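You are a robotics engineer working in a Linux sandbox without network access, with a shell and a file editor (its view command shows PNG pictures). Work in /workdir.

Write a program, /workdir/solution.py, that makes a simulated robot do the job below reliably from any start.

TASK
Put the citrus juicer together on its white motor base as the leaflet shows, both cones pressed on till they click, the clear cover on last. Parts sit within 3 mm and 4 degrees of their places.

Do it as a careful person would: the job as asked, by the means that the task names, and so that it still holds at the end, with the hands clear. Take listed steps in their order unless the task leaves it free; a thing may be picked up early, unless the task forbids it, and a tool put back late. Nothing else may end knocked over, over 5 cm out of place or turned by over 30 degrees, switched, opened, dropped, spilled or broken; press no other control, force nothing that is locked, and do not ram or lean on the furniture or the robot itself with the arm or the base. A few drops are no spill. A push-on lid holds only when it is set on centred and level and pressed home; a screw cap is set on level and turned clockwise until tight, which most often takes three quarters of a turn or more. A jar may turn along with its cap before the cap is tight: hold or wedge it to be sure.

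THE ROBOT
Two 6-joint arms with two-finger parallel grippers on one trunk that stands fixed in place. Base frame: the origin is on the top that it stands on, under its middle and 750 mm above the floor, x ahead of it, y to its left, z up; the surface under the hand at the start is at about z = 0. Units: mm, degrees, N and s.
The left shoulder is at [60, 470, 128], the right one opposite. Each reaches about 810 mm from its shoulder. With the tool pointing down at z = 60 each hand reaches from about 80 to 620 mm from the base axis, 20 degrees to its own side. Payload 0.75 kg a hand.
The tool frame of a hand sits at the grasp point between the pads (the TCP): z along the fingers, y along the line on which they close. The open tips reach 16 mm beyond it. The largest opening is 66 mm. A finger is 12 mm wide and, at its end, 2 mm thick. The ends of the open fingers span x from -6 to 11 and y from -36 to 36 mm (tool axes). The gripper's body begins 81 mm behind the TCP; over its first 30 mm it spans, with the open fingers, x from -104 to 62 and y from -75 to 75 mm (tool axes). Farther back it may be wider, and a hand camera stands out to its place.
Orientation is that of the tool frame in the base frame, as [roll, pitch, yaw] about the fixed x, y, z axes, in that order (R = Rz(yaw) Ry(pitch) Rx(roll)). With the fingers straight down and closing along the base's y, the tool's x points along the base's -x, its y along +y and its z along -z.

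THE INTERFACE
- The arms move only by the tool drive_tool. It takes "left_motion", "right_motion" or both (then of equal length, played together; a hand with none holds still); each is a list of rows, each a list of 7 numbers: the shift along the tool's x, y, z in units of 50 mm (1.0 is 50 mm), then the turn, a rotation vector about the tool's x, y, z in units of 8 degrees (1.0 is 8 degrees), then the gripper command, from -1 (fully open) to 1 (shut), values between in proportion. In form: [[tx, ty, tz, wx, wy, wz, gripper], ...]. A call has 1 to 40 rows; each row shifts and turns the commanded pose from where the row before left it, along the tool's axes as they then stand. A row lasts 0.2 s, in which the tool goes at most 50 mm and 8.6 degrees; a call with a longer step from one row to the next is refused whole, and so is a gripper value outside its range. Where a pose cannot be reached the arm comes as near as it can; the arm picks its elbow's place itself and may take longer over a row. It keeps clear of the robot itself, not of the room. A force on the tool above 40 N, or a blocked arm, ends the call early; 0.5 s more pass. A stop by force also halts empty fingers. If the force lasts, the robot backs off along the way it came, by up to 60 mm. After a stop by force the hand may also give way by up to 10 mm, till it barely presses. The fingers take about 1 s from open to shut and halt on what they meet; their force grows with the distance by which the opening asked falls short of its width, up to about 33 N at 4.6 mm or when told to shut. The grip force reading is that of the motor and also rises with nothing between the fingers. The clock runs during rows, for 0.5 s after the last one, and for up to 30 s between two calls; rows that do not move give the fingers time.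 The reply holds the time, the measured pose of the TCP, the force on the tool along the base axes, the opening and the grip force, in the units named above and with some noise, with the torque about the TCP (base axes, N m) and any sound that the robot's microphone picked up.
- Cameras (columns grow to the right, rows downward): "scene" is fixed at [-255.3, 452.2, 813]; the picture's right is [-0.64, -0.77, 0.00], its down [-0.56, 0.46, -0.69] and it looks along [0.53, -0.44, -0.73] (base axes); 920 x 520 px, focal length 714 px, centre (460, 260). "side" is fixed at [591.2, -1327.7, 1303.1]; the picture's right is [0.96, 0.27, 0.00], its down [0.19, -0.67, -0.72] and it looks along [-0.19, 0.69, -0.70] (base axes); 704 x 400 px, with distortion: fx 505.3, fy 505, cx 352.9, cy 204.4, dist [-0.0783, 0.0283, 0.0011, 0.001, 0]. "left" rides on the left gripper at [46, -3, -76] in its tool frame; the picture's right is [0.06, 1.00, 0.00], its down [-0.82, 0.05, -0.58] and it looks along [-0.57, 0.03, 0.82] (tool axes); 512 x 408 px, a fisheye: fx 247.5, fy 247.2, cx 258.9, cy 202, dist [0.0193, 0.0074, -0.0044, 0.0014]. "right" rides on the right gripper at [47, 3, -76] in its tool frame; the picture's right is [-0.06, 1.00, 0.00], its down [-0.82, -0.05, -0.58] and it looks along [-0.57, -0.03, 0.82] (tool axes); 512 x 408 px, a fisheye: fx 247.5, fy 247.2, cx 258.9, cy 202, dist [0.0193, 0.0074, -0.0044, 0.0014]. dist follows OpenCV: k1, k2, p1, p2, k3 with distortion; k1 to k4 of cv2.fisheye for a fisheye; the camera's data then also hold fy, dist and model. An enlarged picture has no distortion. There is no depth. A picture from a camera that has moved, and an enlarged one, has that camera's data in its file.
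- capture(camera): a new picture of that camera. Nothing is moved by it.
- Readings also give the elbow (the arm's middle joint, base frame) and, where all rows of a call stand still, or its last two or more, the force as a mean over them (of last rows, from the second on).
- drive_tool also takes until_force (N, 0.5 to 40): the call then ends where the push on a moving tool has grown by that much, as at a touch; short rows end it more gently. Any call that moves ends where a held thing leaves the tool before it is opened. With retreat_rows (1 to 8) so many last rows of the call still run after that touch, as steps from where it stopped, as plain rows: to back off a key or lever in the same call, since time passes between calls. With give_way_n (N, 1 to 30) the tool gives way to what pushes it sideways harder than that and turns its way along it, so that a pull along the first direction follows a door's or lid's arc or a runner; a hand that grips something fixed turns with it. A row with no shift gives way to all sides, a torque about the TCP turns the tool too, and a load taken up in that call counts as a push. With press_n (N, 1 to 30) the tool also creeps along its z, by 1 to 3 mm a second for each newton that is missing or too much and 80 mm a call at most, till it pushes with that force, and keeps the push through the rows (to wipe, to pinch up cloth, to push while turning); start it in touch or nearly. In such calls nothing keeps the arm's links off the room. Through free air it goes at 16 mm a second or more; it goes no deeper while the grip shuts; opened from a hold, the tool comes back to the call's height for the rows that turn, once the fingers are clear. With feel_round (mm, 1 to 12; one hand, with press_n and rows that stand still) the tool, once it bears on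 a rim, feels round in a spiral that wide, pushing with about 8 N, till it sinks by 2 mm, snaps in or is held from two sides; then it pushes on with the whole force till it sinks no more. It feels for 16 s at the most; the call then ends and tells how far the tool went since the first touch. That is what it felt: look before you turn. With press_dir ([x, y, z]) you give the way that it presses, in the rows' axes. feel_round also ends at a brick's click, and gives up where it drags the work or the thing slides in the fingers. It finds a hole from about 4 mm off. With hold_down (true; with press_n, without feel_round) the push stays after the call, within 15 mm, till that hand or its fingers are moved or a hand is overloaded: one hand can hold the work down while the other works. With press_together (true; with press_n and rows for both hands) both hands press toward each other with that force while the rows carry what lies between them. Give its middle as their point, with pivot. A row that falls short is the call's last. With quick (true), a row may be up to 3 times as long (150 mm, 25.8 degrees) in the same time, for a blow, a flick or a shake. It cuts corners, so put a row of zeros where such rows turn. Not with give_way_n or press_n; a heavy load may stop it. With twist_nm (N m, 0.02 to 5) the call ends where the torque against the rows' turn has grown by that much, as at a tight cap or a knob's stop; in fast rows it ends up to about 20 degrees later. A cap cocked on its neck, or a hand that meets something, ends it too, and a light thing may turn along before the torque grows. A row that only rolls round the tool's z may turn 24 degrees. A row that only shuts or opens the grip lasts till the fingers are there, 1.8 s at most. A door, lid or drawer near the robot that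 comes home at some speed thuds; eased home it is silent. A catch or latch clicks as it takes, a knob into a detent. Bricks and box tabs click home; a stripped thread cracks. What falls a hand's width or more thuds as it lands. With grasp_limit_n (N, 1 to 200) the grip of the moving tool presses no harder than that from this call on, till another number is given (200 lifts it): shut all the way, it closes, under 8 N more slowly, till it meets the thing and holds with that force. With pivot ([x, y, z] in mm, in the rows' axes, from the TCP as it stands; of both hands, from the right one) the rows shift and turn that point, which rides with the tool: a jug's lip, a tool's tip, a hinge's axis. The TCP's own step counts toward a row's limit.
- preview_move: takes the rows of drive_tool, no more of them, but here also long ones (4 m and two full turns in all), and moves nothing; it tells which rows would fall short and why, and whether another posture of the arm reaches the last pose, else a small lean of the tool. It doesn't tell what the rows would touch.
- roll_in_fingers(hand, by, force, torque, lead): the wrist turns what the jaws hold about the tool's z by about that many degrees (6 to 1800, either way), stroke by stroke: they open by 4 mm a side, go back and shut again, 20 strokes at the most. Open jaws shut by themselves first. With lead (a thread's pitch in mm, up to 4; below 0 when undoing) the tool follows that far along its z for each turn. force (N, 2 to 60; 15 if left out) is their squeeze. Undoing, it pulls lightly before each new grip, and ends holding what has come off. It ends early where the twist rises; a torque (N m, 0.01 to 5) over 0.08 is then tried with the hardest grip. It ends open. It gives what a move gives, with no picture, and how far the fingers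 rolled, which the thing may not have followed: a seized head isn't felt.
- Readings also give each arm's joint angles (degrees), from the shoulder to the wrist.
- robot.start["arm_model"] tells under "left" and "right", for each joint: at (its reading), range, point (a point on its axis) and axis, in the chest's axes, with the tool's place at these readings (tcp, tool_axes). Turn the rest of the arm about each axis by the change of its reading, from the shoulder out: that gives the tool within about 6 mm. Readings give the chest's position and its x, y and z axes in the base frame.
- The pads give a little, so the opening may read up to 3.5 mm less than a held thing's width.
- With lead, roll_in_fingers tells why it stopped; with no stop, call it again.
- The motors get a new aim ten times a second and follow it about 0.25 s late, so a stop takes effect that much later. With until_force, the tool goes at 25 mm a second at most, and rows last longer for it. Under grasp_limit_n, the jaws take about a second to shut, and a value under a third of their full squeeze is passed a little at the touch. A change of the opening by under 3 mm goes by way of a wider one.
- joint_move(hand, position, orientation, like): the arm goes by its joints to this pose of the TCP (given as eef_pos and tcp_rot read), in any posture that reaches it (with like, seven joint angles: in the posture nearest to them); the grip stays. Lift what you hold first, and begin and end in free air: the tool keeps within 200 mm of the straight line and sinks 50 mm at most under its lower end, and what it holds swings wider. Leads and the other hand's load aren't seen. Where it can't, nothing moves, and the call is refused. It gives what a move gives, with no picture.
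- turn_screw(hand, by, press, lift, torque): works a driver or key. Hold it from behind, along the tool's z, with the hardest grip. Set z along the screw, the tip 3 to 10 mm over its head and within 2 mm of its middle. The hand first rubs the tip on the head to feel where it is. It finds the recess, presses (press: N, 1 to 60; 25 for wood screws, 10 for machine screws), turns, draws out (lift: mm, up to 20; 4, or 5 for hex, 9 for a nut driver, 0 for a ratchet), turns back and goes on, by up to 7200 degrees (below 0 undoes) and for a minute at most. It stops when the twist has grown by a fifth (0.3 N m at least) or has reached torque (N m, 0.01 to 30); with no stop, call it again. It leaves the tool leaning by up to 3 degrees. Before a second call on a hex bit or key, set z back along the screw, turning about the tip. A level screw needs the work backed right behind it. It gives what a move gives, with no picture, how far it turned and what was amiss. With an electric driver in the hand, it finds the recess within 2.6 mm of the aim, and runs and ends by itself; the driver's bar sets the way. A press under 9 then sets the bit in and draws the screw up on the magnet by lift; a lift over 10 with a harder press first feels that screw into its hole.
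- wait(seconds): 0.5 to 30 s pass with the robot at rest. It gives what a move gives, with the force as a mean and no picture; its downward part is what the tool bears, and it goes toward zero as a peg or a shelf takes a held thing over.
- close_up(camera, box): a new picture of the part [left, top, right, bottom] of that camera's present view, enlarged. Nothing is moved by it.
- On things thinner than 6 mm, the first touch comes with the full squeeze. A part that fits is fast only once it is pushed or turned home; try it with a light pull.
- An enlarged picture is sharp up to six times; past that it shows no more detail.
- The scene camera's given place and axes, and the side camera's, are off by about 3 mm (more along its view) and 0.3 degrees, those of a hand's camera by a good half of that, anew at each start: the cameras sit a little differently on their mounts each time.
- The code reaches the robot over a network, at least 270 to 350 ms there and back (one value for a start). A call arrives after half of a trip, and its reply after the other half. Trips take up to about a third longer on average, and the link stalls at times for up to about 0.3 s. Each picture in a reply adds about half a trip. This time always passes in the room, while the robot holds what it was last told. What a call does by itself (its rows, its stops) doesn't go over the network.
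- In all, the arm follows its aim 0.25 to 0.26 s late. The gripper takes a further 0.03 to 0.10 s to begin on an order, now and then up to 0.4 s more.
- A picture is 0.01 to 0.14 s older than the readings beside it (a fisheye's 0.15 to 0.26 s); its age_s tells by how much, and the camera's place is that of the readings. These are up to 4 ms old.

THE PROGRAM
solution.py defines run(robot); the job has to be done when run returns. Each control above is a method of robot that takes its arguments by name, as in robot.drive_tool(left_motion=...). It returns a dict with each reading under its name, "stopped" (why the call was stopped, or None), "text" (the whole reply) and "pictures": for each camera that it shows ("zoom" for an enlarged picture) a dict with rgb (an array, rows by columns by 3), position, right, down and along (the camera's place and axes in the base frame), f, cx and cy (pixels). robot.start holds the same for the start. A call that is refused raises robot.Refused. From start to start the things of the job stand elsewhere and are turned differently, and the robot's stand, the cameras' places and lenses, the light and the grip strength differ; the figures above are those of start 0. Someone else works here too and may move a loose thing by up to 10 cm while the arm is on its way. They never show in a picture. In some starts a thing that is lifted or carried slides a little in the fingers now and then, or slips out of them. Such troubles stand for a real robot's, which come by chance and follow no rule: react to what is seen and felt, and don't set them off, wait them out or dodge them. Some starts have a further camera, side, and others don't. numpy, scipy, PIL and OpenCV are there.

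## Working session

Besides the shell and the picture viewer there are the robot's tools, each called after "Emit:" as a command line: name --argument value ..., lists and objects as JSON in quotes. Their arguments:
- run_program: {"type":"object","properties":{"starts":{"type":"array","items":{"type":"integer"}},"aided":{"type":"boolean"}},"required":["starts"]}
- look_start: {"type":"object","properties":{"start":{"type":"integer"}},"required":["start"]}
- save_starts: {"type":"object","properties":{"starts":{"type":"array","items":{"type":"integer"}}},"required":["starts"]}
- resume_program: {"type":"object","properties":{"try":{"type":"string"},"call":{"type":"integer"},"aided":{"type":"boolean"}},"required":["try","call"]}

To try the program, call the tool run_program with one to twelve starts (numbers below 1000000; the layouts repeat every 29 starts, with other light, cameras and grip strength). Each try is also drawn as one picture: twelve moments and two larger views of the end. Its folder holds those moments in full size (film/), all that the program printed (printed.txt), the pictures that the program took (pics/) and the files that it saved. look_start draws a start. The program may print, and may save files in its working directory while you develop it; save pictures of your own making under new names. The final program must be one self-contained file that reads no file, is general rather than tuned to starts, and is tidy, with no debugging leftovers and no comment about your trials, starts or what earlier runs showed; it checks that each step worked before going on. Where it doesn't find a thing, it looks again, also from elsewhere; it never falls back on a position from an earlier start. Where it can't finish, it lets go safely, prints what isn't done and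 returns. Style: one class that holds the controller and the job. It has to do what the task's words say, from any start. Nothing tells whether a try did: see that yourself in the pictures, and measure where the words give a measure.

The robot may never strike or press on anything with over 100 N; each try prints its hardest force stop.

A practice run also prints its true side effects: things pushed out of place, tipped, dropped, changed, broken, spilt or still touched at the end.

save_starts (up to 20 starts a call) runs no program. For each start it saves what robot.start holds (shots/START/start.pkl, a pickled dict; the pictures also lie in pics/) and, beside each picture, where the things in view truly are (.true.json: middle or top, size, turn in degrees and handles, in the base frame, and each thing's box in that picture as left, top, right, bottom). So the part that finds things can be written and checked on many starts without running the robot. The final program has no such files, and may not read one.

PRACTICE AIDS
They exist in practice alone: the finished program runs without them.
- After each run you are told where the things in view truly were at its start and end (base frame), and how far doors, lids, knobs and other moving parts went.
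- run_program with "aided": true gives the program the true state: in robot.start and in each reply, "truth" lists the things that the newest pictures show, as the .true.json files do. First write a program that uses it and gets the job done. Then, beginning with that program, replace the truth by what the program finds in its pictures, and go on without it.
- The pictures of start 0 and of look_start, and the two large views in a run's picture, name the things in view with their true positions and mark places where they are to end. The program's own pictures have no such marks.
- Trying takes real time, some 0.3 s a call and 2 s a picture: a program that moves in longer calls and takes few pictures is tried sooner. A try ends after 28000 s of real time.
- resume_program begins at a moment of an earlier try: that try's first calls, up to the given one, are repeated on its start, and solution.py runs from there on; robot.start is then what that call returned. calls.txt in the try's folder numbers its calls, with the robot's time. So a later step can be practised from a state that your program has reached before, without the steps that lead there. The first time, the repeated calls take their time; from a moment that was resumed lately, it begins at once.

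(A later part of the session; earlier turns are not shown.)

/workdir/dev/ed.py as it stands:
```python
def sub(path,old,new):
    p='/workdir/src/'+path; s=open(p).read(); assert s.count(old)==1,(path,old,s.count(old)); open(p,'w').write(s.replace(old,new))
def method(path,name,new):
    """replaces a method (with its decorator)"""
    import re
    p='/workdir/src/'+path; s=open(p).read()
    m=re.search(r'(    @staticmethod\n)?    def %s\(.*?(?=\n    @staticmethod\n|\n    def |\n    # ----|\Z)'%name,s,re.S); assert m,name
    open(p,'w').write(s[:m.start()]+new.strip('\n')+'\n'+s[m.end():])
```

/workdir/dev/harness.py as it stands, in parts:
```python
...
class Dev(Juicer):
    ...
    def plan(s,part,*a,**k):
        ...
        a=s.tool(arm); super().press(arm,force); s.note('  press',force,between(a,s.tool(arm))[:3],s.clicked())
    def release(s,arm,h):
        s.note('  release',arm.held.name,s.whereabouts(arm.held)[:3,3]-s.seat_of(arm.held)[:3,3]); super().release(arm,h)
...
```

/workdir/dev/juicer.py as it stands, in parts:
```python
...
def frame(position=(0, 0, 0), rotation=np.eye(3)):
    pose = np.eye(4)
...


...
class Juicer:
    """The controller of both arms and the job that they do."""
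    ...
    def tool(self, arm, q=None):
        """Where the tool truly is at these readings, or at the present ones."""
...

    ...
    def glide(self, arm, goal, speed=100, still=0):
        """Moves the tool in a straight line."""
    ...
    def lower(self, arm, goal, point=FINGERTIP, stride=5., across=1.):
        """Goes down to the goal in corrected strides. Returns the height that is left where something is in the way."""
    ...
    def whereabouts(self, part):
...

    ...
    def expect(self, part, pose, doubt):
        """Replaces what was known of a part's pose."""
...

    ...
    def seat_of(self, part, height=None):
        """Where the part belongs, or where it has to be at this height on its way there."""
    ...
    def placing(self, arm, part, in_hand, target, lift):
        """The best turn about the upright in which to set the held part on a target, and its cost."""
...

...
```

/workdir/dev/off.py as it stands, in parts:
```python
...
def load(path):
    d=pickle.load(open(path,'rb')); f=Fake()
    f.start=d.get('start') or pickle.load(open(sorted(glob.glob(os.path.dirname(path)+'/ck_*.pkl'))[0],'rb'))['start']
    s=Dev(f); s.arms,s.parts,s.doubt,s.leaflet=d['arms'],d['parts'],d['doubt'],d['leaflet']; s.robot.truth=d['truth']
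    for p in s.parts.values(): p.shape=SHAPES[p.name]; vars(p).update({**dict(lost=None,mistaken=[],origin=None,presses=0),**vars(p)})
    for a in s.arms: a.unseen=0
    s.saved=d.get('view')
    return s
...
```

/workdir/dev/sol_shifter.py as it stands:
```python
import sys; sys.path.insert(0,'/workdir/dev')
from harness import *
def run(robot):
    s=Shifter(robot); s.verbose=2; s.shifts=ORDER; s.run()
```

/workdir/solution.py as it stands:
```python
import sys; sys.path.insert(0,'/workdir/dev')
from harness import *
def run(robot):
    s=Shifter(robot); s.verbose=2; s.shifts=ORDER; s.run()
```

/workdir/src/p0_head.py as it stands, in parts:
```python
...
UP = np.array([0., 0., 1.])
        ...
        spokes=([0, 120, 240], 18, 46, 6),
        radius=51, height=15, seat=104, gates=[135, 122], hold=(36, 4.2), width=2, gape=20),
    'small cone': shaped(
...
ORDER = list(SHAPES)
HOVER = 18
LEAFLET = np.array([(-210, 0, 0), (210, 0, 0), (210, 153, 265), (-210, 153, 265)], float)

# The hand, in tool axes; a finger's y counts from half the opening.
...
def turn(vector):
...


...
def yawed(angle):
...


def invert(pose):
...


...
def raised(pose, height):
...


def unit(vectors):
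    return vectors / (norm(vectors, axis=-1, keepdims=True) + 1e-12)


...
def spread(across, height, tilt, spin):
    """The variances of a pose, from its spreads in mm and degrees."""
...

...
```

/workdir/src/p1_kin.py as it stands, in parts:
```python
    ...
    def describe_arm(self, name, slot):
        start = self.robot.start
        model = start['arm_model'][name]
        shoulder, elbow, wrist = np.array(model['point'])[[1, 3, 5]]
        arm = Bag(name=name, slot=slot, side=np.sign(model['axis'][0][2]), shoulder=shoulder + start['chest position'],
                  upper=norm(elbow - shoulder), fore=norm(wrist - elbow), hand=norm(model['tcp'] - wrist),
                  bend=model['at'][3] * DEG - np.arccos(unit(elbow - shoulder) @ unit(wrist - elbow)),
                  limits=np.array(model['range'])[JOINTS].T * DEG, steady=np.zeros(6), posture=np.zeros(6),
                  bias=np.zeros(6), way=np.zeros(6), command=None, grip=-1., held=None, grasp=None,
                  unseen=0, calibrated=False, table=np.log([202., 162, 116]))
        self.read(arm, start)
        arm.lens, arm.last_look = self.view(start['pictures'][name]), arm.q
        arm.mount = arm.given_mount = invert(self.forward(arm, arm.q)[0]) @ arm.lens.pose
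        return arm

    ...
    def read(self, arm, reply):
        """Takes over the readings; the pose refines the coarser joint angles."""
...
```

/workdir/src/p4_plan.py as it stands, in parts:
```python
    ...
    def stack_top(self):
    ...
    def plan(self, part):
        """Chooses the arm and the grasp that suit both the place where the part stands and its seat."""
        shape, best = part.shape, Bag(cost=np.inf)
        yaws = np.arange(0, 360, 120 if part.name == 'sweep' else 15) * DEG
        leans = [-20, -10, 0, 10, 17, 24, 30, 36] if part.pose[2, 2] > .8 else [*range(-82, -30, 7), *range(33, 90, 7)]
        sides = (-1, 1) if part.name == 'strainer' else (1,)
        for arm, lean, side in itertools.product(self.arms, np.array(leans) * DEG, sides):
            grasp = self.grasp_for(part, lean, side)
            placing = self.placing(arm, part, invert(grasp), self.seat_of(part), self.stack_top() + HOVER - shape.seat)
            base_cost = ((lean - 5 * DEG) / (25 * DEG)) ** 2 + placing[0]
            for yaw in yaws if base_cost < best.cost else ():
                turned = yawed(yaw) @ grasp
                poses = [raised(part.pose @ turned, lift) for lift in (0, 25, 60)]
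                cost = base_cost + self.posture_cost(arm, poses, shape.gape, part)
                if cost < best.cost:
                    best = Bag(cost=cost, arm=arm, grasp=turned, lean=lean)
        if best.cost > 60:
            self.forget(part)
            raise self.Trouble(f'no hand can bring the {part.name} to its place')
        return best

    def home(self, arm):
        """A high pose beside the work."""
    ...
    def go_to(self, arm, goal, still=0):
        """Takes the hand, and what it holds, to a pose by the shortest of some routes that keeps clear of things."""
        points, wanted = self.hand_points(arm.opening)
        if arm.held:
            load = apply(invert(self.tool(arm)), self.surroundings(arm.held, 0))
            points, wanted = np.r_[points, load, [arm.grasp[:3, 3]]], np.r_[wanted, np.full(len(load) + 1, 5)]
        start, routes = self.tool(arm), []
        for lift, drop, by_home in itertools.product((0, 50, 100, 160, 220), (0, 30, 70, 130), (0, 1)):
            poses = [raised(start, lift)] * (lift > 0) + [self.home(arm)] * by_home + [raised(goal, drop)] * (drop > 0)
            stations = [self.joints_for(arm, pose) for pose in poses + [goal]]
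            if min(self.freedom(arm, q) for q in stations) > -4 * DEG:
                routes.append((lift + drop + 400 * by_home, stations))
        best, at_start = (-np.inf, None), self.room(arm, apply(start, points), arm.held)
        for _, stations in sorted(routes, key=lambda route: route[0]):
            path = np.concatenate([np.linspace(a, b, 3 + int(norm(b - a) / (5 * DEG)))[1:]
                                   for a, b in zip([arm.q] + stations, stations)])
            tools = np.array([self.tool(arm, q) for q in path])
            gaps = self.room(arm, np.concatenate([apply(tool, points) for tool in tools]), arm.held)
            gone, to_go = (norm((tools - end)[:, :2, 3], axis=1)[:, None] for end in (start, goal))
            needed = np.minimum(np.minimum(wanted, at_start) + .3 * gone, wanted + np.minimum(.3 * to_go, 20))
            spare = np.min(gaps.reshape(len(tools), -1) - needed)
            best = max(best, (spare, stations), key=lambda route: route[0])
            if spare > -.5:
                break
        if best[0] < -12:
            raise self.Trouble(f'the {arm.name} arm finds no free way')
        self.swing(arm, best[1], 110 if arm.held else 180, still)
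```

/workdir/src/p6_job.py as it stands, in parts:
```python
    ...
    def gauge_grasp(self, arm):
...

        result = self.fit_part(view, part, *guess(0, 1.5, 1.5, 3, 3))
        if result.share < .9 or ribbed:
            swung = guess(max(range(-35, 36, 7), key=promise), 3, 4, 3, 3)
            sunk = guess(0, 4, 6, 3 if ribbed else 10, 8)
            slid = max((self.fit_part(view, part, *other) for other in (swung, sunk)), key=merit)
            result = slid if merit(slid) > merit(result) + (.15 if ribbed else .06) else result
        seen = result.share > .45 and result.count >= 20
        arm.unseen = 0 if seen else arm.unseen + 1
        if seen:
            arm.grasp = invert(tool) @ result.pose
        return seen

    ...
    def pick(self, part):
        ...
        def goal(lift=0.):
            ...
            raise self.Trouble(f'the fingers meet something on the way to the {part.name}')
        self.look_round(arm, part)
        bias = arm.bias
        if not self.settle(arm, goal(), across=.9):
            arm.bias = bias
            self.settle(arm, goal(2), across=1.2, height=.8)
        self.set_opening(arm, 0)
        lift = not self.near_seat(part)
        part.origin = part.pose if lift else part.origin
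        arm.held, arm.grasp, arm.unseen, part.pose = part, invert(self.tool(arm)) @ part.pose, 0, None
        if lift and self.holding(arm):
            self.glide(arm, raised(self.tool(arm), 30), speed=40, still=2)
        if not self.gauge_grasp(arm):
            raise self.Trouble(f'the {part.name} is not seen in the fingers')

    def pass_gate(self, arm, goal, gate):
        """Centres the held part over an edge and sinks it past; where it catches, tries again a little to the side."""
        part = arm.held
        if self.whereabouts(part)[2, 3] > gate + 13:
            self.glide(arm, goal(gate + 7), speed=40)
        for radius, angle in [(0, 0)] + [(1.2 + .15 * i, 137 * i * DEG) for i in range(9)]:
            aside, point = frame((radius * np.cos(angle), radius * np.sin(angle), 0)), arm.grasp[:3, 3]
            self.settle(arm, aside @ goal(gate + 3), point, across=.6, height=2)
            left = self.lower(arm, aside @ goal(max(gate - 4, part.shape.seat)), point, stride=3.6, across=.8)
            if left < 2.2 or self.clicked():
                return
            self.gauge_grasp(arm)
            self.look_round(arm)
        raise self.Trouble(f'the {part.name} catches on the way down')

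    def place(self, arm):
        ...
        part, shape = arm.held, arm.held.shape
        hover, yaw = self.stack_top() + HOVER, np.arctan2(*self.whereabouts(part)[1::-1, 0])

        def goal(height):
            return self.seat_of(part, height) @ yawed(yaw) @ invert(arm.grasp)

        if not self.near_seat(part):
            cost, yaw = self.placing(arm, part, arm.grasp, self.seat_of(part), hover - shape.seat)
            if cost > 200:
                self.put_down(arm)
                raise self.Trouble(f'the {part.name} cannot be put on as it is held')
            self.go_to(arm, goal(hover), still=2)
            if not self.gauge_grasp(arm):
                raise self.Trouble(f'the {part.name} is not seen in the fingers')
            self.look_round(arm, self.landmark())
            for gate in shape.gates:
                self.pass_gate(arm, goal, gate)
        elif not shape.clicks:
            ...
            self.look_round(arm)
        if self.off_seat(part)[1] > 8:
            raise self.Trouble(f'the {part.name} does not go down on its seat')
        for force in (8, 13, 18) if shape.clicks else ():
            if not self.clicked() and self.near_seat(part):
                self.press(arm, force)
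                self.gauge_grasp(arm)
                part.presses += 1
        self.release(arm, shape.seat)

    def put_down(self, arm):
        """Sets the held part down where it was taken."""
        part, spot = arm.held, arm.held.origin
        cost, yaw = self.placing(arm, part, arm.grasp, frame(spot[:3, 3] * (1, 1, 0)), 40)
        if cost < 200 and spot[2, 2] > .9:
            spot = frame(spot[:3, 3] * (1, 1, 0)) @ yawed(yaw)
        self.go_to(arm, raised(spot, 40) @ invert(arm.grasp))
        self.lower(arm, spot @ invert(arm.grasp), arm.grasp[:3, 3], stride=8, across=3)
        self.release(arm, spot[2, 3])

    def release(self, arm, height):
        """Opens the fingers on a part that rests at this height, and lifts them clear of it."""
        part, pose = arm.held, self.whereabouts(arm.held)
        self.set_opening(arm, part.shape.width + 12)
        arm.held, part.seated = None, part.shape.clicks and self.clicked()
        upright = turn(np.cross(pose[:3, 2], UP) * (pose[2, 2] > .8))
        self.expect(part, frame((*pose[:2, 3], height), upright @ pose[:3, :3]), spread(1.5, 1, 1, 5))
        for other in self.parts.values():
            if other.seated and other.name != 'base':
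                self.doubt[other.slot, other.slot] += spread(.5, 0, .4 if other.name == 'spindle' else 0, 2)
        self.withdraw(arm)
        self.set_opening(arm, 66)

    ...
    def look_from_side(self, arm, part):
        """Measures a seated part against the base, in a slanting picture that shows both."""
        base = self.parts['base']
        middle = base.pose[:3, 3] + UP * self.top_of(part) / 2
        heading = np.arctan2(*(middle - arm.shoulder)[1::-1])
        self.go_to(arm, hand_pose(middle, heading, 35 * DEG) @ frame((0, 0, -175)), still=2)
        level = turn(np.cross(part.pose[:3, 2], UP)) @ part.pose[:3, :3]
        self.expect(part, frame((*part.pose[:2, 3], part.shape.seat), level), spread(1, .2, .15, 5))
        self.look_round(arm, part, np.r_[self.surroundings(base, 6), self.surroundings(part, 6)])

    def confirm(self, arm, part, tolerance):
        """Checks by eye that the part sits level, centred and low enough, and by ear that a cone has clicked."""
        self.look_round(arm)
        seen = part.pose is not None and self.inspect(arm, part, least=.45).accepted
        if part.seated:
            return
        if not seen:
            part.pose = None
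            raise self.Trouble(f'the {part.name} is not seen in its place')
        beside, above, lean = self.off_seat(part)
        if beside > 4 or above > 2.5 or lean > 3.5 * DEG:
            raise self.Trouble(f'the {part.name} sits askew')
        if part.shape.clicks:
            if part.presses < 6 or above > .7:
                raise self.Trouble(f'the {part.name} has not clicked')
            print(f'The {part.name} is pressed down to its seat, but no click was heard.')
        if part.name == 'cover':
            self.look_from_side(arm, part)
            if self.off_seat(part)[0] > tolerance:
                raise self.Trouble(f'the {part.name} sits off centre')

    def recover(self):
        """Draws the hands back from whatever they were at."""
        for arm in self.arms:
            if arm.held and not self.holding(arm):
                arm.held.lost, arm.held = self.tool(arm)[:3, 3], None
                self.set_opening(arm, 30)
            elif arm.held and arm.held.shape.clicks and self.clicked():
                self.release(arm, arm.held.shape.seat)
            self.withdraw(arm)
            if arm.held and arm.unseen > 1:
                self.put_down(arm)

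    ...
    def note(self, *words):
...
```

```bash
cd /workdir; python3 - <<'E'
import re,glob,os
for f in sorted(glob.glob('runs/0[12-3]*/log.txt')):
    if not os.path.basename(os.path.dirname(f))[:3] in('019','020','026','029','030'): continue
    k={};last={}
    for l in open(f):
        m=re.match(r'\[(\d+) .*gauge (.*?) (True|False) .*change\(tool\) \[(.*?)\] opening (\S+) .* tilt (\S+)/(\d+)',l)
        if 'plan ' in l: k={}
        if m:
            n=m.group(2); k[n]=k.get(n,0)+1; c=[float(x) for x in m.group(4).split()]
            if k[n]<=2 and (int(m.group(7))>=4 or abs(c[2])>4): print(f[5:16],m.group(1),n,k[n],c,m.group(6),m.group(7))
E
echo; grep -h -E "measure (strainer|base) share 0\.[0-2].* seen (0\.[89]|1\.0)" runs/0{19,20,26,29,30}_*/log.txt -H | cut -c1-170
```

```text
019_start43 113 strainer 1 [-1.0, -2.5, 5.6, 4.7, 0.3, 0.8] 5.1 5
019_start44 217 small cone 2 [-0.1, 0.0, -0.3, -0.3, -2.2, -0.2] 1.9 7
020_start41 116 strainer 1 [-1.2, -2.4, 5.1, 4.7, 0.1, 0.9] 4.7 5
020_start45 122 strainer 1 [2.0, 1.7, 4.5, -3.4, -0.4, 1.6] 3.2 4
020_start46 138 strainer 1 [4.0, -2.9, 4.3, 3.3, 0.3, -2.9] 3.4 4
020_start47 293 strainer 1 [3.1, -2.1, 5.5, 3.7, 0.6, -2.3] 3.6 4
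020_start49 123 strainer 1 [-1.7, -2.4, 5.1, 4.4, 0.2, 1.3] 4.4 4
020_start50 115 strainer 1 [-1.6, -2.6, 5.0, 4.3, -0.0, 1.2] 4.1 4
026_start46 305 cover 2 [0.5, 2.2, 6.8, -1.7, -0.5, 0.3] 1.9 2
026_start51 126 strainer 1 [-6.5, 0.7, 3.6, -3.0, -0.1, -5.1] 3.9 4
026_start51 129 strainer 2 [1.5, -0.8, 0.4, 2.2, 5.1, 0.5] 5.3 6
029_start56 122 strainer 1 [2.3, 1.7, 4.9, -4.6, -0.5, 2.0] 4.9 5
029_start58 133 strainer 1 [0.1, -1.6, 6.7, 5.4, 0.9, 0.1] 5.3 5
029_start58 189 sweep 2 [-1.2, 0.2, 5.7, -1.2, -8.3, -0.2] 8.4 8
029_start59 127 strainer 1 [-4.5, -3.3, 5.8, 4.9, 0.7, 3.5] 4.8 5
029_start60 126 strainer 1 [-0.5, -2.9, 7.7, 6.7, 0.2, 0.6] 6.5 7
029_start61 137 strainer 1 [-4.0, -1.5, 4.7, 4.3, -0.0, 3.1] 4.4 4
029_start62 139 strainer 1 [0.5, -2.2, 5.3, 4.8, 0.1, -0.5] 5.1 5
029_start62 281 large cone 2 [-0.1, -0.1, -0.0, 0.2, -0.4, 0.0] 0.5 13
029_start62 318 cover 2 [-9.9, -0.2, 1.6, 0.1, -7.5, -0.0] 6.8 7
029_start63 116 strainer 1 [-0.4, -3.3, 6.8, 6.2, 0.1, 0.3] 5.9 6
029_start64 134 strainer 1 [2.3, -2.6, 5.8, 4.9, -0.3, -1.8] 5.0 5
029_start64 183 sweep 1 [0.0, 0.0, 0.0, 0.0, 0.0, 0.0] 0.4 24
029_start64 186 sweep 2 [0.0, 0.0, 0.0, 0.0, 0.0, 0.0] 0.5 24
029_start65 127 strainer 1 [-4.0, -3.3, 4.5, 3.7, 0.2, 3.1] 4.2 4
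029_start66 176 strainer 1 [3.2, -1.5, 3.5, 2.9, 0.0, -2.5] 3.6 4
029_start67 128 strainer 1 [4.2, -2.3, 4.3, 3.9, -0.6, -3.3] 3.8 4
030_start62 158 strainer 1 [-0.2, -2.4, 5.0, 4.6, 0.1, 0.0] 4.4 4
030_start62 219 sweep 2 [-9.5, -0.6, 22.4, 0.7, -36.2, 0.2] 36.2 35
030_start64 162 strainer 1 [-0.7, -2.0, 5.9, 5.2, 0.1, 0.6] 5.3 5
030_start64 224 sweep 2 [-10.6, 0.0, 22.2, -0.6, -35.2, -0.6] 35.5 35
030_start66 153 strainer 1 [1.4, -1.8, 4.6, 3.8, -0.2, -1.2] 4.2 4

runs/020_start47/log.txt:[473 944s]   r measure strainer share 0.05 n 9 seen 0.8 surp 0.3 NO shift [-0.2  0.3  0.1  0.   0.   0. ] err [-1.7 -2.2 -0.1] tilt 0.4/0
runs/020_start47/log.txt:[484 964s]   r measure strainer share 0.08 n 20 seen 0.8 surp 1.0 NO shift [ 1.3  0.1  0.  -0.  -0.1  0. ] err [-1.7 -1.2 -0.1] tilt 0.4/0
runs/029_start66/log.txt:[58 130s]   r measure base share 0.07 n 17 seen 0.9 surp 0.4 NO shift [-0.3  0.   0.2  0.1 -0.  -0. ] err [ 78.5 -17.5   0. ] tilt 0.0/0
runs/030_start57/log.txt:[85 204s]   l measure base share 0.08 n 16 seen 0.8 surp 1.0 NO shift [ 1.1  1.   0.2  0.  -0.1  0.4] err [65.4 57.4  0. ] tilt 0.0/0
runs/030_start57/log.txt:[149 356s]   r measure base share 0.13 n 9 seen 1.0 surp 0.5 NO shift [-0.2  0.5  0.  -0.   0.   0. ] err [-19.9 -31.9   0. ] tilt 0.0/0
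runs/030_start57/log.txt:[337 755s]   r measure strainer share 0.16 n 32 seen 0.9 surp 0.6 NO shift [-0.5  0.   0.1  0.   0.1 -0. ] err [-49.9   2.4  -0.3] tilt 0.0/0
runs/030_start57/log.txt:[385 856s]   r measure strainer share 0.07 n 14 seen 0.9 surp 0.7 NO shift [ 0.6 -0.6  0.1 -0.1 -0.1 -0. ] err [-18.8  58.3  -0.3] tilt 0.0/0
runs/030_start62/log.txt:[101 226s]   l measure base share 0.01 n 2 seen 0.8 surp 0.4 NO shift [-0.4  0.3 -0.1  0.   0.   0. ] err [85.7 27.4 -0. ] tilt 0.0/0
runs/030_start64/log.txt:[106 226s]   l measure base share 0.12 n 23 seen 0.8 surp 0.3 NO shift [ 0.3  0.1 -0.1  0.  -0.  -0.2] err [-12.7  26.    0. ] tilt 0.0/0
runs/030_start64/log.txt:[165 351s]   r measure base share 0.17 n 11 seen 1.0 surp 0.5 NO shift [-0.5  0.3  0.   0.   0.   0.9] err [37.7 15.9 -0. ] tilt 0.0/0
runs/030_start66/log.txt:[92 216s]   l measure base share 0.11 n 25 seen 0.9 surp 0.6 NO shift [ 0.7  0.4 -0.   0.  -0.   0.1] err [-58.6 -62.9   0.1] tilt 0.0/0
runs/030_start66/log.txt:[310 680s]   l measure strainer share 0.16 n 31 seen 0.9 surp 0.5 NO shift [-0.4  0.1 -0.2  0.   0.1  0. ] err [-27.8 -69.4  -0.2] tilt 0.0/0
```

```bash
cd /workdir/dev; ls ../runs/030_start64/ck_*; python3 - <<'E'
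from off import *
s=load('/workdir/runs/030_start64/ck_trouble451.pkl'); arm=s.arms[0]; part=arm.held
print(s.whereabouts(part), s.tool(arm))
print('seat',Juicer.placing(s,arm,part,arm.grasp,s.seat_of(part),49))
spot=part.origin
print('origin',Juicer.placing(s,arm,part,arm.grasp,frame(spot[:3,3]*(1,1,0)),40))
s=load('/workdir/runs/030_start64/ck_trouble270.pkl'); arm=s.arms[0]; part=arm.held
print('seat',Juicer.placing(s,arm,part,arm.grasp,s.seat_of(part),49))
s=load('/workdir/runs/030_start64/ck_trouble225.pkl'); arm=s.arms[0]; part=arm.held
print('origin',Juicer.placing(s,arm,part,arm.grasp,frame(spot[:3,3]*(1,1,0)),40))
E
tail -5 ../runs/030_start64/log.txt | cut -c1-200
```

```text
../runs/030_start64/ck_jug.pkl
../runs/030_start64/ck_spindle.pkl
../runs/030_start64/ck_strainer.pkl
../runs/030_start64/ck_sweep.pkl
../runs/030_start64/ck_trouble106.pkl
../runs/030_start64/ck_trouble165.pkl
../runs/030_start64/ck_trouble225.pkl
../runs/030_start64/ck_trouble270.pkl
../runs/030_start64/ck_trouble296.pkl
../runs/030_start64/ck_trouble326.pkl
../runs/030_start64/ck_trouble359.pkl
../runs/030_start64/ck_trouble393.pkl
../runs/030_start64/ck_trouble422.pkl
../runs/030_start64/ck_trouble451.pkl
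../runs/030_start64/ck_trouble54.pkl
[[ -1.   -0.3  -0.  241.7]
 [  0.3  -1.    0.  -58.5]
 [ -0.    0.    1.  117. ]
 [  0.    0.    0.    1. ]] [[ -0.4  -0.7  -0.6 282.4]
 [ -0.4   0.7  -0.6 -21.2]
 [  0.8  -0.   -0.6 129.7]
 [  0.    0.    0.    1. ]]
seat (np.float64(85.19762997856623), np.float64(2.8797932657906435))
origin (np.float64(354.7928771913358), np.float64(2.6179938779914944))
seat (np.float64(85.19051610157352), np.float64(2.8797932657906435))
origin (np.float64(104.51455217398261), np.float64(2.356194490192345))
[451 860s]   l measure strainer share 0.94 n 321 seen 0.8 surp 2.9 OK shift [-0.7  0.1 -0.1  0.1 -0.3 -0.2] err [ 8.6  1.2 -0.2] tilt 0.1/0
[451 860s]   l measure small cone share 0.85 n 22 seen 0.7 surp 0.6 OK shift [ 0.1  0.2 -0.2  0.   0.   0. ] err [ 8.3 -0.3 -0.1] tilt 0.0/0
[451 860s]   l measure cover share 0.87 n 67 seen 1.0 surp 0.7 OK shift [-0.1  0.  -0.3 -0.1 -0.1  0. ] err [ 9.  -2.3 -0.1] tilt 0.0/0
[451 860s] TROUBLE the sweep does not go down on its seat
[451 860s] checkpoint trouble451
```

```bash
cd /workdir/dev; python3 - <<'E'
from ed import *
sub('p6_job.py',"""        arm.unseen = 0 if seen else arm.unseen + 1
""","")
sub('p1_kin.py',"unseen=0, calibrated","setbacks=0, calibrated")
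sub('p6_job.py',"""        part.origin = part.pose if lift else part.origin
        arm.held, arm.grasp, arm.unseen, part.pose""","""        if lift or part.origin is None:
            part.origin = part.pose, self.tool(arm)
        arm.held, arm.grasp, arm.setbacks, part.pose""")
sub('p6_job.py',"""            if arm.held and arm.unseen > 1:
""","""            arm.setbacks += 1
            if arm.held and arm.setbacks > 1:
""")
sub('p6_job.py',"if cost > 200:","if cost > CRAMPED:")
sub('p4_plan.py',"if best.cost > 60:","if best.cost > CRAMPED - 10:")
sub('p0_head.py',"HOVER = 18\n","HOVER = 18\nCRAMPED = 70\n")
method('p6_job.py','put_down','''
    def put_down(self, arm):
        """Sets the held part down where it was taken: upright if the hand can, or else with the hand as it was then."""
        spot, tool = arm.held.origin
        cost, yaw = self.placing(arm, arm.held, arm.grasp, frame(spot[:3, 3]), 60)
        if cost < CRAMPED and spot[2, 2] > .9:
            spot = frame(spot[:3, 3]) @ yawed(yaw)
            tool = spot @ invert(arm.grasp)
        self.go_to(arm, raised(tool, 60))
        self.glide(arm, raised(tool, 30), speed=40)
        self.lower(arm, tool, stride=8, across=3)
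        self.release(arm, spot)
''')
sub('p6_job.py','''    def release(self, arm, height):
        """Opens the fingers on a part that rests at this height, and lifts them clear of it."""
        part, pose = arm.held, self.whereabouts(arm.held)
''','''    def release(self, arm, rest=None):
        """Opens the fingers on a part that is on its seat or rests in the given pose, and lifts them clear of it."""
        part = arm.held
        rest = levelled(self.whereabouts(part), part.shape.seat) if rest is None else rest
''')
sub('p6_job.py',"""        upright = turn(np.cross(pose[:3, 2], UP) * (pose[2, 2] > .8))
        self.expect(part, frame((*pose[:2, 3], height), upright @ pose[:3, :3]), spread(1.5, 1, 1, 5))
""","""        self.expect(part, rest, spread(1.5, 1, 1, 5))
""")
sub('p6_job.py',"self.release(arm, shape.seat)","self.release(arm)")
sub('p6_job.py',"self.release(arm, arm.held.shape.seat)","self.release(arm)")
sub('p6_job.py',"""        level = turn(np.cross(part.pose[:3, 2], UP)) @ part.pose[:3, :3]
        self.expect(part, frame((*part.pose[:2, 3], part.shape.seat), level), spread(1, .2, .15, 5))
""","""        self.expect(part, levelled(part.pose, part.shape.seat), spread(1, .2, .15, 5))
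""")
sub('p0_head.py','''def unit(vectors):''','''def levelled(pose, height):
    return frame((*pose[:2, 3], height), turn(np.cross(pose[:3, 2], UP)) @ pose[:3, :3])


def unit(vectors):''')
sub('p6_job.py',"""        if not seen:
            part.pose = None
""","""        if not seen:
            part.pose, part.lost = None, self.seat_of(part)[:3, 3]
""")
sub('p4_plan.py','''by the shortest of some routes that keeps clear of things."""''','''by a clear route; if it can, up first and down last."""''')
sub('p4_plan.py',"""        for lift, drop, by_home in itertools.product((0, 50, 100, 160, 220), (0, 30, 70, 130), (0, 1)):
""","""        rise, fall = np.maximum((goal[2, 3] - start[2, 3], start[2, 3] - goal[2, 3]), 0)
        for lift, drop, by_home in itertools.product({0, 50, 100, 160, 220, rise}, {0, 30, 70, 130, fall}, (0, 1)):
""")
sub('p4_plan.py',"routes.append((lift + drop + 400 * by_home, stations))","routes.append((abs(lift - rise) + abs(drop - fall) + 400 * by_home, stations))")
sub('p4_plan.py',"[raised(start, lift)] * (lift > 0) + [self.home(arm)] * by_home + [raised(goal, drop)] * (drop > 0)","[raised(start, lift)] * (lift > 25) + [self.home(arm)] * by_home + [raised(goal, drop)] * (drop > 25)")
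sub('p4_plan.py',"rise, fall = np.maximum((goal[2, 3] - start[2, 3], start[2, 3] - goal[2, 3]), 0)","rise, fall = (max(round(way * (goal[2, 3] - start[2, 3])), 0) for way in (1, -1))")
sub('p0_head.py',"hold=(36, 4.2), width=2, gape=20","hold=(1.5, 5.5), width=21, gape=36")
s=open('harness.py').read()
s=s.replace("def release(s,arm,h):","def release(s,arm,h=None):")
s=s.replace("    def pass_gate(s","""    def put_down(s,arm):
        s.note('!!','put down',arm.held.name); super().put_down(arm)
    def place(s,arm):
        p=arm.held; s.note('  placing cost',s.placing(arm,p,arm.grasp,s.seat_of(p),s.stack_top()+HOVER-p.shape.seat)[0]); super().place(arm)
    def pass_gate(s""")
open('harness.py','w').write(s)
E
../build.sh; sed -i 's/a.unseen=0/a.setbacks=0/' off.py; python3 - <<'E'
from off import *
for run in sorted(glob.glob('/workdir/runs/029_*')):
    s=load(run+'/ck_sweep.pkl'); s.log=sys.stdout
    s.plan(s.parts['sweep'])
E
```

```text
[0 0s] plan sweep left lean 0 cost 0.0 q [ 12.1  17.2 109.    1.1  53.8  10.7] 0.8s
[0 0s] plan sweep left lean 17 cost 0.5 q [ 23.9  22.6 101.9  17.5  45.  -62.4] 0.8s
[0 0s] plan sweep left lean 17 cost 0.8 q [ 26.1  18.1 109.7  15.4  38.7 -50.4] 0.6s
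[0 0s] plan sweep left lean 0 cost 0.1 q [ 28.2  18.3 107.   -0.7  59.1  40.4] 0.7s
[0 0s] plan sweep left lean 10 cost 0.4 q [ 41.8  -1.9 137.    8.4  37.6 -33.3] 0.7s
[0 0s] plan sweep left lean -20 cost 2.2 q [ 78.1  -2.2 139.9  -5.6  59.1 -16.2] 0.6s
[0 0s] plan sweep left lean 0 cost 0.1 q [ 36.5   9.6 120.3  -2.8  51.1 -34.2] 0.8s
[0 0s] plan sweep left lean -10 cost 2.0 q [ 58.4  -4.  139.2  10.7  51.7  41.7] 0.7s
[0 0s] plan sweep left lean 17 cost 0.4 q [ 31.2   5.1 129.8  12.5  32.1 -36.3] 0.5s
[0 0s] plan sweep left lean 10 cost 1.2 q [  38.4   -3.   138.    14.6   48.6 -107.7] 0.6s
[0 0s] plan sweep left lean 0 cost 0.1 q [ 23.3  10.7 118.5  -1.4  47.3 -32.2] 0.7s
[0 0s] plan sweep left lean 10 cost 0.0 q [ 41.   22.3 101.3  -2.8  48.2   5.5] 0.9s
```

```bash
cd /workdir; sed -i "s/s.shifts=ORDER/s.shifts=['sweep','small cone']/" dev/sol_shifter.py; cp dev/sol_shifter.py solution.py
```

```text
(no output)
```

Emit:
run_program --starts '[64,62,58,61,63,57]' --aided true

```text
start 64: the program ran to its end; ended at 806 s after 389 calls; force stops 0; side effects: none; picture: runs/031_start64/film.png
truly, at the start (base frame, mm): juicer motor base middle [238.0, -56.0, 29.0], turned -90.0 degrees; drive spindle middle [384.0, 10.0, 48.0], turned 115.0 degrees; juicer jug middle [178.0, 142.0, 30.0], turned -67.0 degrees; pulp strainer middle [173.0, -237.0, 11.0], turned 114.0 degrees; pulp sweep middle [331.0, 269.0, 8.0], turned -173.0 degrees; juicer cover middle [309.0, -437.0, 40.0], turned 19.0 degrees; small juicing cone middle [366.0, -180.0, 17.0], turned 8.0 degrees; large juicing cone middle [333.0, 136.0, 24.0], turned 103.0 degrees; mill spring middle [218.0, 370.0, 8.0], turned 90.0 degrees; pepper mill knob middle [298.0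, 390.0, 9.0], turned 90.0 degrees; leaflet middle [563.0, -32.0, 133.0], turned -100.0 degrees; pepper mill foot middle [213.0, 443.0, 10.0], turned 90.0 degrees; pepper grinder ring middle [313.0, 465.0, 7.0], turned 90.0 degrees; pepper mill body middle [233.0, 530.0, 44.0], turned 90.0 degrees; pepper mill head middle [333.0, 553.0, 17.0], turned -90.0 degrees
truly, at the end (base frame, mm): juicer motor base middle [238.0, -56.0, 29.0], turned -90.0 degrees; drive spindle middle [237.0, -56.0, 86.0], turned 104.0 degrees; juicer jug middle [229.0, -43.0, 82.0], turned -56.0 degrees; pulp strainer middle [237.0, -56.0, 111.0], turned 132.0 degrees; pulp sweep middle [226.0, -56.0, 112.0], turned -180.0 degrees; juicer cover middle [236.0, -57.0, 156.0], turned 75.0 degrees; small juicing cone middle [237.0, -56.0, 139.0], turned 22.0 degrees; large juicing cone middle [237.0, -56.0, 149.0], turned 82.0 degrees; pepper mill body middle [233.0, 530.0, 44.0], turned 90.0 degrees; pepper grinder ring middle [313.0, 465.0, 7.0], turned 90.0 degrees; pepper mill knob middle [298.0, 390.0, 9.0], turned 90.0 degrees; pepper mill foot middle [213.0, 443.0, 10.0], turned 90.0 degrees; pepper mill head middle [333.0, 553.0, 17.0], turned -90.0 degrees; mill spring middle [218.0, 370.0, 8.0], turned 90.0 degrees; pepper grinder shaft middle [348.0, 645.0, 69.0], turned -90.0 degrees; salt grinder shaft middle [348.0, 705.0, 69.0], turned -90.0 degrees
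[119 245s] TROUBLE the strainer is no longer where it stood
  identify ('strainer', (array([ 101.7, -198.9,   -0. ]), 'err [ 7.7 -2.9 -0. ] tilt 0.0/0'))
[204 423s] !! shift sweep [-68.7 -48.4   0. ]
[207 434s] TROUBLE the strainer is no longer where it stood
  identify ('strainer', (array([245.2, -57.4,  99.7]), 'err [ 8.2 -1.4 -0.3] tilt 0.0/0'))
[262 551s] !! shift small cone [ 60.  -25.3   0. ]
[266 566s] TROUBLE the strainer is no longer where it stood
  identify ('strainer', (array([244.3, -58.1,  99.7]), 'err [ 7.3 -2.1 -0.3] tilt 0.0/0'))
[287 618s] !! drive_tool None ['heard: snap']
[346 721s] !! drive_tool None ['heard: snap']

start 62: the program ran to its end; ended at 899 s after 450 calls; force stops 0; side effects: none; picture: runs/031_start62/film.png
truly, at the start (base frame, mm): juicer motor base middle [173.0, 20.0, 29.0], turned 16.0 degrees; drive spindle middle [296.0, 6.0, 48.0], turned 106.0 degrees; juicer jug middle [146.0, 225.0, 30.0], turned -12.0 degrees; pulp strainer middle [219.0, -167.0, 11.0], turned 89.0 degrees; pulp sweep middle [338.0, 289.0, 8.0], turned 50.0 degrees; juicer cover middle [232.0, -363.0, 40.0], turned -133.0 degrees; small juicing cone middle [352.0, -140.0, 17.0], turned -10.0 degrees; large juicing cone middle [316.0, 84.0, 24.0], turned 38.0 degrees; leaflet middle [541.0, -20.0, 133.0], turned -95.0 degrees; pepper mill knob middle [298.0, 440.0, 9.0], turned 90.0 degrees; mill spring middle [218.0, 420.0, 8.0], turned 90.0 degrees; pepper grinder ring middle [313.0, 515.0, 7.0], turned 90.0 degrees; pepper mill foot middle [213.0, 493.0, 10.0], turned 90.0 degrees; pepper mill body middle [233.0, 580.0, 44.0], turned 90.0 degrees; pepper mill head middle [333.0, 603.0, 17.0], turned -90.0 degrees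; pepper grinder shaft middle [348.0, 695.0, 69.0], turned -90.0 degrees
truly, at the end (base frame, mm): juicer motor base middle [173.0, 20.0, 29.0], turned 16.0 degrees; drive spindle middle [172.0, 21.0, 86.0], turned 121.0 degrees; juicer jug middle [157.0, 24.0, 82.0], turned -15.0 degrees; pulp strainer middle [172.0, 20.0, 111.0], turned 97.0 degrees; pulp sweep middle [181.0, 29.0, 112.0], turned 44.0 degrees; juicer cover middle [172.0, 20.0, 156.0], turned 153.0 degrees; small juicing cone middle [172.0, 21.0, 139.0], turned -78.0 degrees; large juicing cone middle [172.0, 21.0, 149.0], turned -28.0 degrees; pepper mill knob middle [298.0, 440.0, 9.0], turned 90.0 degrees; pepper grinder ring middle [313.0, 515.0, 7.0], turned 90.0 degrees; pepper mill body middle [233.0, 580.0, 44.0], turned 90.0 degrees; pepper mill foot middle [213.0, 493.0, 10.0], turned 90.0 degrees; pepper mill head middle [333.0, 603.0, 17.0], turned -90.0 degrees; pepper grinder shaft middle [348.0, 695.0, 69.0], turned -90.0 degrees; spinach cannelloni middle [162.0, -672.0, 22.0], turned -91.0 degrees; leaflet middle [517.0, 725.0, 133.0], turned -90.0 degrees
[199 385s] !! shift sweep [  0.3 -66.6   0. ]
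[202 394s] TROUBLE the strainer is no longer where it stood
  identify ('strainer', (array([174.8,  20.5,  99.7]), 'err [ 2.8  1.5 -0.3] tilt 0.0/0'))
[254 502s] !! shift small cone [-59.5   1.8   0. ]
[254 502s] !! put down small cone
[264 523s] TROUBLE the small cone cannot be put on as it is held
[283 559s] TROUBLE the strainer is no longer where it stood
  identify ('strainer', (array([175.7,  17.5,  99.7]), 'err [ 3.7 -1.5 -0.3] tilt 0.0/0'))
[311 622s] !! drive_tool None ['heard: snap']
[354 705s] !! drive_tool None ['heard: snap']
[392 786s] TROUBLE the cover sits off centre
[422 843s] TROUBLE the cover sits off centre

start 58: the program ran to its end; ended at 754 s after 375 calls; force stops 0; side effects: none; picture: runs/031_start58/film.png
truly, at the start (base frame, mm): juicer motor base middle [212.0, -51.0, 29.0], turned -91.0 degrees; drive spindle middle [356.0, -89.0, 48.0], turned 125.0 degrees; juicer jug middle [172.0, 145.0, 30.0], turned 172.0 degrees; pulp strainer middle [152.0, -261.0, 11.0], turned 89.0 degrees; pulp sweep middle [441.0, 241.0, 8.0], turned -65.0 degrees; juicer cover middle [413.0, -415.0, 40.0], turned 104.0 degrees; small juicing cone middle [285.0, -167.0, 17.0], turned -94.0 degrees; large juicing cone middle [342.0, 26.0, 24.0], turned 93.0 degrees; leaflet middle [512.0, -50.0, 133.0], turned -92.0 degrees; pepper mill knob middle [298.0, 390.0, 9.0], turned 90.0 degrees; mill spring middle [218.0, 370.0, 8.0], turned 90.0 degrees; pepper mill foot middle [213.0, 443.0, 10.0], turned 90.0 degrees; pepper grinder ring middle [313.0, 465.0, 7.0], turned 90.0 degrees; pepper mill body middle [233.0, 530.0, 44.0], turned 90.0 degrees; pepper mill head middle [333.0, 553.0, 17.0], turned -90.0 degrees
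truly, at the end (base frame, mm): juicer motor base middle [212.0, -51.0, 29.0], turned -91.0 degrees; drive spindle middle [212.0, -51.0, 86.0], turned 151.0 degrees; juicer jug middle [227.0, -52.0, 82.0], turned 175.0 degrees; pulp strainer middle [211.0, -50.0, 111.0], turned 60.0 degrees; pulp sweep middle [214.0, -63.0, 112.0], turned -75.0 degrees; juicer cover middle [211.0, -50.0, 156.0], turned 163.0 degrees; small juicing cone middle [212.0, -51.0, 139.0], turned 3.0 degrees; large juicing cone middle [212.0, -51.0, 149.0], turned 116.0 degrees; pepper mill body middle [233.0, 530.0, 44.0], turned 90.0 degrees; pepper grinder ring middle [313.0, 465.0, 7.0], turned 90.0 degrees; pepper mill knob middle [298.0, 390.0, 9.0], turned 90.0 degrees; pepper mill head middle [333.0, 553.0, 17.0], turned -90.0 degrees; pepper mill foot middle [213.0, 443.0, 10.0], turned 90.0 degrees; mill spring middle [218.0, 370.0, 8.0], turned 90.0 degrees; pepper grinder shaft middle [348.0, 645.0, 69.0], turned -90.0 degrees; salt grinder shaft middle [348.0, 705.0, 69.0], turned -90.0 degrees
[182 353s] !! shift sweep [16.7 38.6  0. ]
[185 364s] TROUBLE the strainer is no longer where it stood
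  identify ('strainer', (array([208.4, -48.6,  99.7]), 'err [-3.6  1.4 -0.3] tilt 0.0/0'))
[234 470s] !! shift small cone [ 41.5 -33.5   0. ]
[238 484s] TROUBLE the strainer is no longer where it stood
  identify ('strainer', (array([208.6, -51.2,  99.7]), 'err [-3.4 -1.2 -0.3] tilt 0.0/0'))
[260 536s] !! drive_tool None ['heard: snap']
[300 611s] !! drive_tool None ['heard: snap']
[343 688s] TROUBLE the cover sits off centre

start 61: the program ran to its end; ended at 746 s after 359 calls; force stops 0; side effects: none; picture: runs/031_start61/film.png
truly, at the start (base frame, mm): juicer motor base middle [225.0, -37.0, 29.0], turned -87.0 degrees; drive spindle middle [357.0, 2.0, 48.0], turned 71.0 degrees; juicer jug middle [170.0, 129.0, 30.0], turned -176.0 degrees; pulp strainer middle [203.0, -246.0, 11.0], turned -37.0 degrees; pulp sweep middle [140.0, 310.0, 8.0], turned 26.0 degrees; juicer cover middle [396.0, -478.0, 40.0], turned -177.0 degrees; small juicing cone middle [353.0, -177.0, 17.0], turned 71.0 degrees; large juicing cone middle [368.0, 100.0, 24.0], turned -33.0 degrees; leaflet middle [552.0, 49.0, 133.0], turned -93.0 degrees; pepper mill knob middle [298.0, 390.0, 9.0], turned 90.0 degrees; mill spring middle [218.0, 370.0, 8.0], turned 90.0 degrees; pepper mill foot middle [213.0, 443.0, 10.0], turned 90.0 degrees; pepper grinder ring middle [313.0, 465.0, 7.0], turned 90.0 degrees; pepper mill body middle [233.0, 530.0, 44.0], turned 90.0 degrees; pepper mill head middle [333.0, 553.0, 17.0], turned -90.0 degrees
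truly, at the end (base frame, mm): juicer motor base middle [225.0, -37.0, 29.0], turned -87.0 degrees; drive spindle middle [225.0, -37.0, 86.0], turned 83.0 degrees; juicer jug middle [241.0, -40.0, 82.0], turned 170.0 degrees; pulp strainer middle [226.0, -37.0, 111.0], turned -27.0 degrees; pulp sweep middle [215.0, -31.0, 112.0], turned 151.0 degrees; juicer cover middle [226.0, -38.0, 156.0], turned -101.0 degrees; small juicing cone middle [225.0, -37.0, 139.0], turned 98.0 degrees; large juicing cone middle [225.0, -37.0, 149.0], turned -45.0 degrees; pepper mill body middle [233.0, 530.0, 44.0], turned 90.0 degrees; pepper grinder ring middle [313.0, 465.0, 7.0], turned 90.0 degrees; pepper mill knob middle [298.0, 390.0, 9.0], turned 90.0 degrees; pepper mill foot middle [213.0, 443.0, 10.0], turned 90.0 degrees; pepper mill head middle [333.0, 553.0, 17.0], turned -90.0 degrees; mill spring middle [218.0, 370.0, 8.0], turned 90.0 degrees; pepper grinder shaft middle [348.0, 645.0, 69.0], turned -90.0 degrees; salt grinder shaft middle [348.0, 705.0, 69.0], turned -90.0 degrees
[199 394s] !! shift sweep [  0.3 -66.6   0. ]
[203 408s] TROUBLE the strainer is no longer where it stood
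  identify ('strainer', (array([224.9, -33.1,  99.7]), 'err [-1.1  2.9 -0.3] tilt 0.0/0'))
[246 505s] !! shift small cone [-8.2 41.3  0. ]
[249 514s] TROUBLE the strainer is no longer where it stood
  identify ('strainer', (array([226.7, -34.2,  99.7]), 'err [ 0.7  1.8 -0.3] tilt 0.0/0'))
[269 569s] !! drive_tool None ['heard: snap']
[317 658s] !! drive_tool None ['heard: snap']

start 63: the program ran to its end; ended at 727 s after 369 calls; force stops 0; side effects: none; picture: runs/031_start63/film.png
truly, at the start (base frame, mm): juicer motor base middle [199.0, -58.0, 29.0], turned -88.0 degrees; drive spindle middle [305.0, -62.0, 48.0], turned 78.0 degrees; juicer jug middle [240.0, 108.0, 30.0], turned 175.0 degrees; pulp strainer middle [232.0, -216.0, 11.0], turned 88.0 degrees; pulp sweep middle [146.0, 277.0, 8.0], turned 106.0 degrees; juicer cover middle [335.0, -416.0, 40.0], turned 110.0 degrees; small juicing cone middle [367.0, -64.0, 17.0], turned -71.0 degrees; large juicing cone middle [366.0, 21.0, 24.0], turned 76.0 degrees; leaflet middle [553.0, 10.0, 133.0], turned -101.0 degrees; mill spring middle [218.0, 370.0, 8.0], turned 90.0 degrees; pepper mill knob middle [298.0, 390.0, 9.0], turned 90.0 degrees; pepper mill foot middle [213.0, 443.0, 10.0], turned 90.0 degrees; pepper grinder ring middle [313.0, 465.0, 7.0], turned 90.0 degrees; pepper mill body middle [233.0, 530.0, 44.0], turned 90.0 degrees; pepper mill head middle [333.0, 553.0, 17.0], turned -90.0 degrees
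truly, at the end (base frame, mm): juicer motor base middle [199.0, -58.0, 29.0], turned -88.0 degrees; drive spindle middle [198.0, -58.0, 86.0], turned 79.0 degrees; juicer jug middle [214.0, -61.0, 82.0], turned 166.0 degrees; pulp strainer middle [199.0, -57.0, 111.0], turned 95.0 degrees; pulp sweep middle [187.0, -54.0, 112.0], turned 165.0 degrees; juicer cover middle [199.0, -57.0, 156.0], turned 171.0 degrees; small juicing cone middle [198.0, -58.0, 139.0], turned -34.0 degrees; large juicing cone middle [198.0, -58.0, 149.0], turned 87.0 degrees; pepper mill body middle [233.0, 530.0, 44.0], turned 90.0 degrees; pepper grinder ring middle [313.0, 465.0, 7.0], turned 90.0 degrees; pepper mill knob middle [298.0, 390.0, 9.0], turned 90.0 degrees; pepper mill foot middle [213.0, 443.0, 10.0], turned 90.0 degrees; pepper mill head middle [333.0, 553.0, 17.0], turned -90.0 degrees; mill spring middle [218.0, 370.0, 8.0], turned 90.0 degrees; pepper grinder shaft middle [348.0, 645.0, 69.0], turned -90.0 degrees; salt grinder shaft middle [348.0, 705.0, 69.0], turned -90.0 degrees
[161 327s] !! shift sweep [-75.7 -10.6   0. ]
[164 335s] TROUBLE the strainer is no longer where it stood
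  identify ('strainer', (array([198.4, -55.6,  99.7]), 'err [-0.6  1.4 -0.3] tilt 0.0/0'))
[224 451s] !! shift small cone [-29.2 -21.9   0. ]
[227 459s] TROUBLE the strainer is no longer where it stood
  identify ('strainer', (array([199.6, -57. ,  99.7]), 'err [ 0.6 -0.  -0.3] tilt 0.0/0'))
[253 519s] !! drive_tool None ['heard: snap']
[299 595s] !! drive_tool None ['heard: snap']
[338 666s] TROUBLE the cover sits off centre

start 57: the program ran to its end; ended at 737 s after 348 calls; force stops 0; side effects: none; picture: runs/031_start57/film.png
truly, at the start (base frame, mm): juicer motor base middle [222.0, -77.0, 29.0], turned -79.0 degrees; drive spindle middle [385.0, 0.0, 48.0], turned 83.0 degrees; juicer jug middle [151.0, 147.0, 30.0], turned -145.0 degrees; pulp strainer middle [51.0, -150.0, 11.0], turned -176.0 degrees; pulp sweep middle [464.0, 236.0, 8.0], turned -75.0 degrees; juicer cover middle [310.0, -455.0, 40.0], turned 61.0 degrees; small juicing cone middle [321.0, -316.0, 17.0], turned 166.0 degrees; large juicing cone middle [362.0, -120.0, 24.0], turned -150.0 degrees; leaflet middle [556.0, -126.0, 133.0], turned -96.0 degrees; pepper mill knob middle [298.0, 390.0, 9.0], turned 90.0 degrees; mill spring middle [218.0, 370.0, 8.0], turned 90.0 degrees; pepper grinder ring middle [313.0, 465.0, 7.0], turned 90.0 degrees; pepper mill foot middle [213.0, 443.0, 10.0], turned 90.0 degrees
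truly, at the end (base frame, mm): juicer motor base middle [222.0, -77.0, 29.0], turned -79.0 degrees; drive spindle middle [221.0, -76.0, 86.0], turned 100.0 degrees; juicer jug middle [233.0, -67.0, 82.0], turned -144.0 degrees; pulp strainer middle [221.0, -77.0, 111.0], turned 143.0 degrees; pulp sweep middle [224.0, -88.0, 112.0], turned -75.0 degrees; juicer cover middle [220.0, -77.0, 156.0], turned 128.0 degrees; small juicing cone middle [221.0, -76.0, 139.0], turned -156.0 degrees; large juicing cone middle [221.0, -76.0, 149.0], turned -105.0 degrees; pepper mill body middle [233.0, 530.0, 44.0], turned 90.0 degrees; pepper grinder ring middle [313.0, 465.0, 7.0], turned 90.0 degrees; pepper mill knob middle [298.0, 390.0, 9.0], turned 90.0 degrees; pepper mill head middle [333.0, 553.0, 17.0], turned -90.0 degrees; pepper mill foot middle [213.0, 443.0, 10.0], turned 90.0 degrees; mill spring middle [218.0, 370.0, 8.0], turned 90.0 degrees; pepper grinder shaft middle [348.0, 645.0, 69.0], turned -90.0 degrees; salt grinder shaft middle [348.0, 705.0, 69.0], turned -90.0 degrees
[185 386s] !! shift sweep [ 2.  60.6  0. ]
[188 396s] TROUBLE the strainer is no longer where it stood
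  identify ('strainer', (array([219.7, -75. ,  99.7]), 'err [-1.3  2.  -0.3] tilt 0.0/0'))
[245 518s] !! shift small cone [-52.6  15.6   0. ]
[248 527s] TROUBLE the strainer is no longer where it stood
  identify ('strainer', (array([220.6, -78. ,  99.7]), 'err [-0.4 -1.  -0.3] tilt 0.0/0'))
[270 582s] !! drive_tool None ['heard: snap']
[314 660s] !! drive_tool None ['heard: snap']
```

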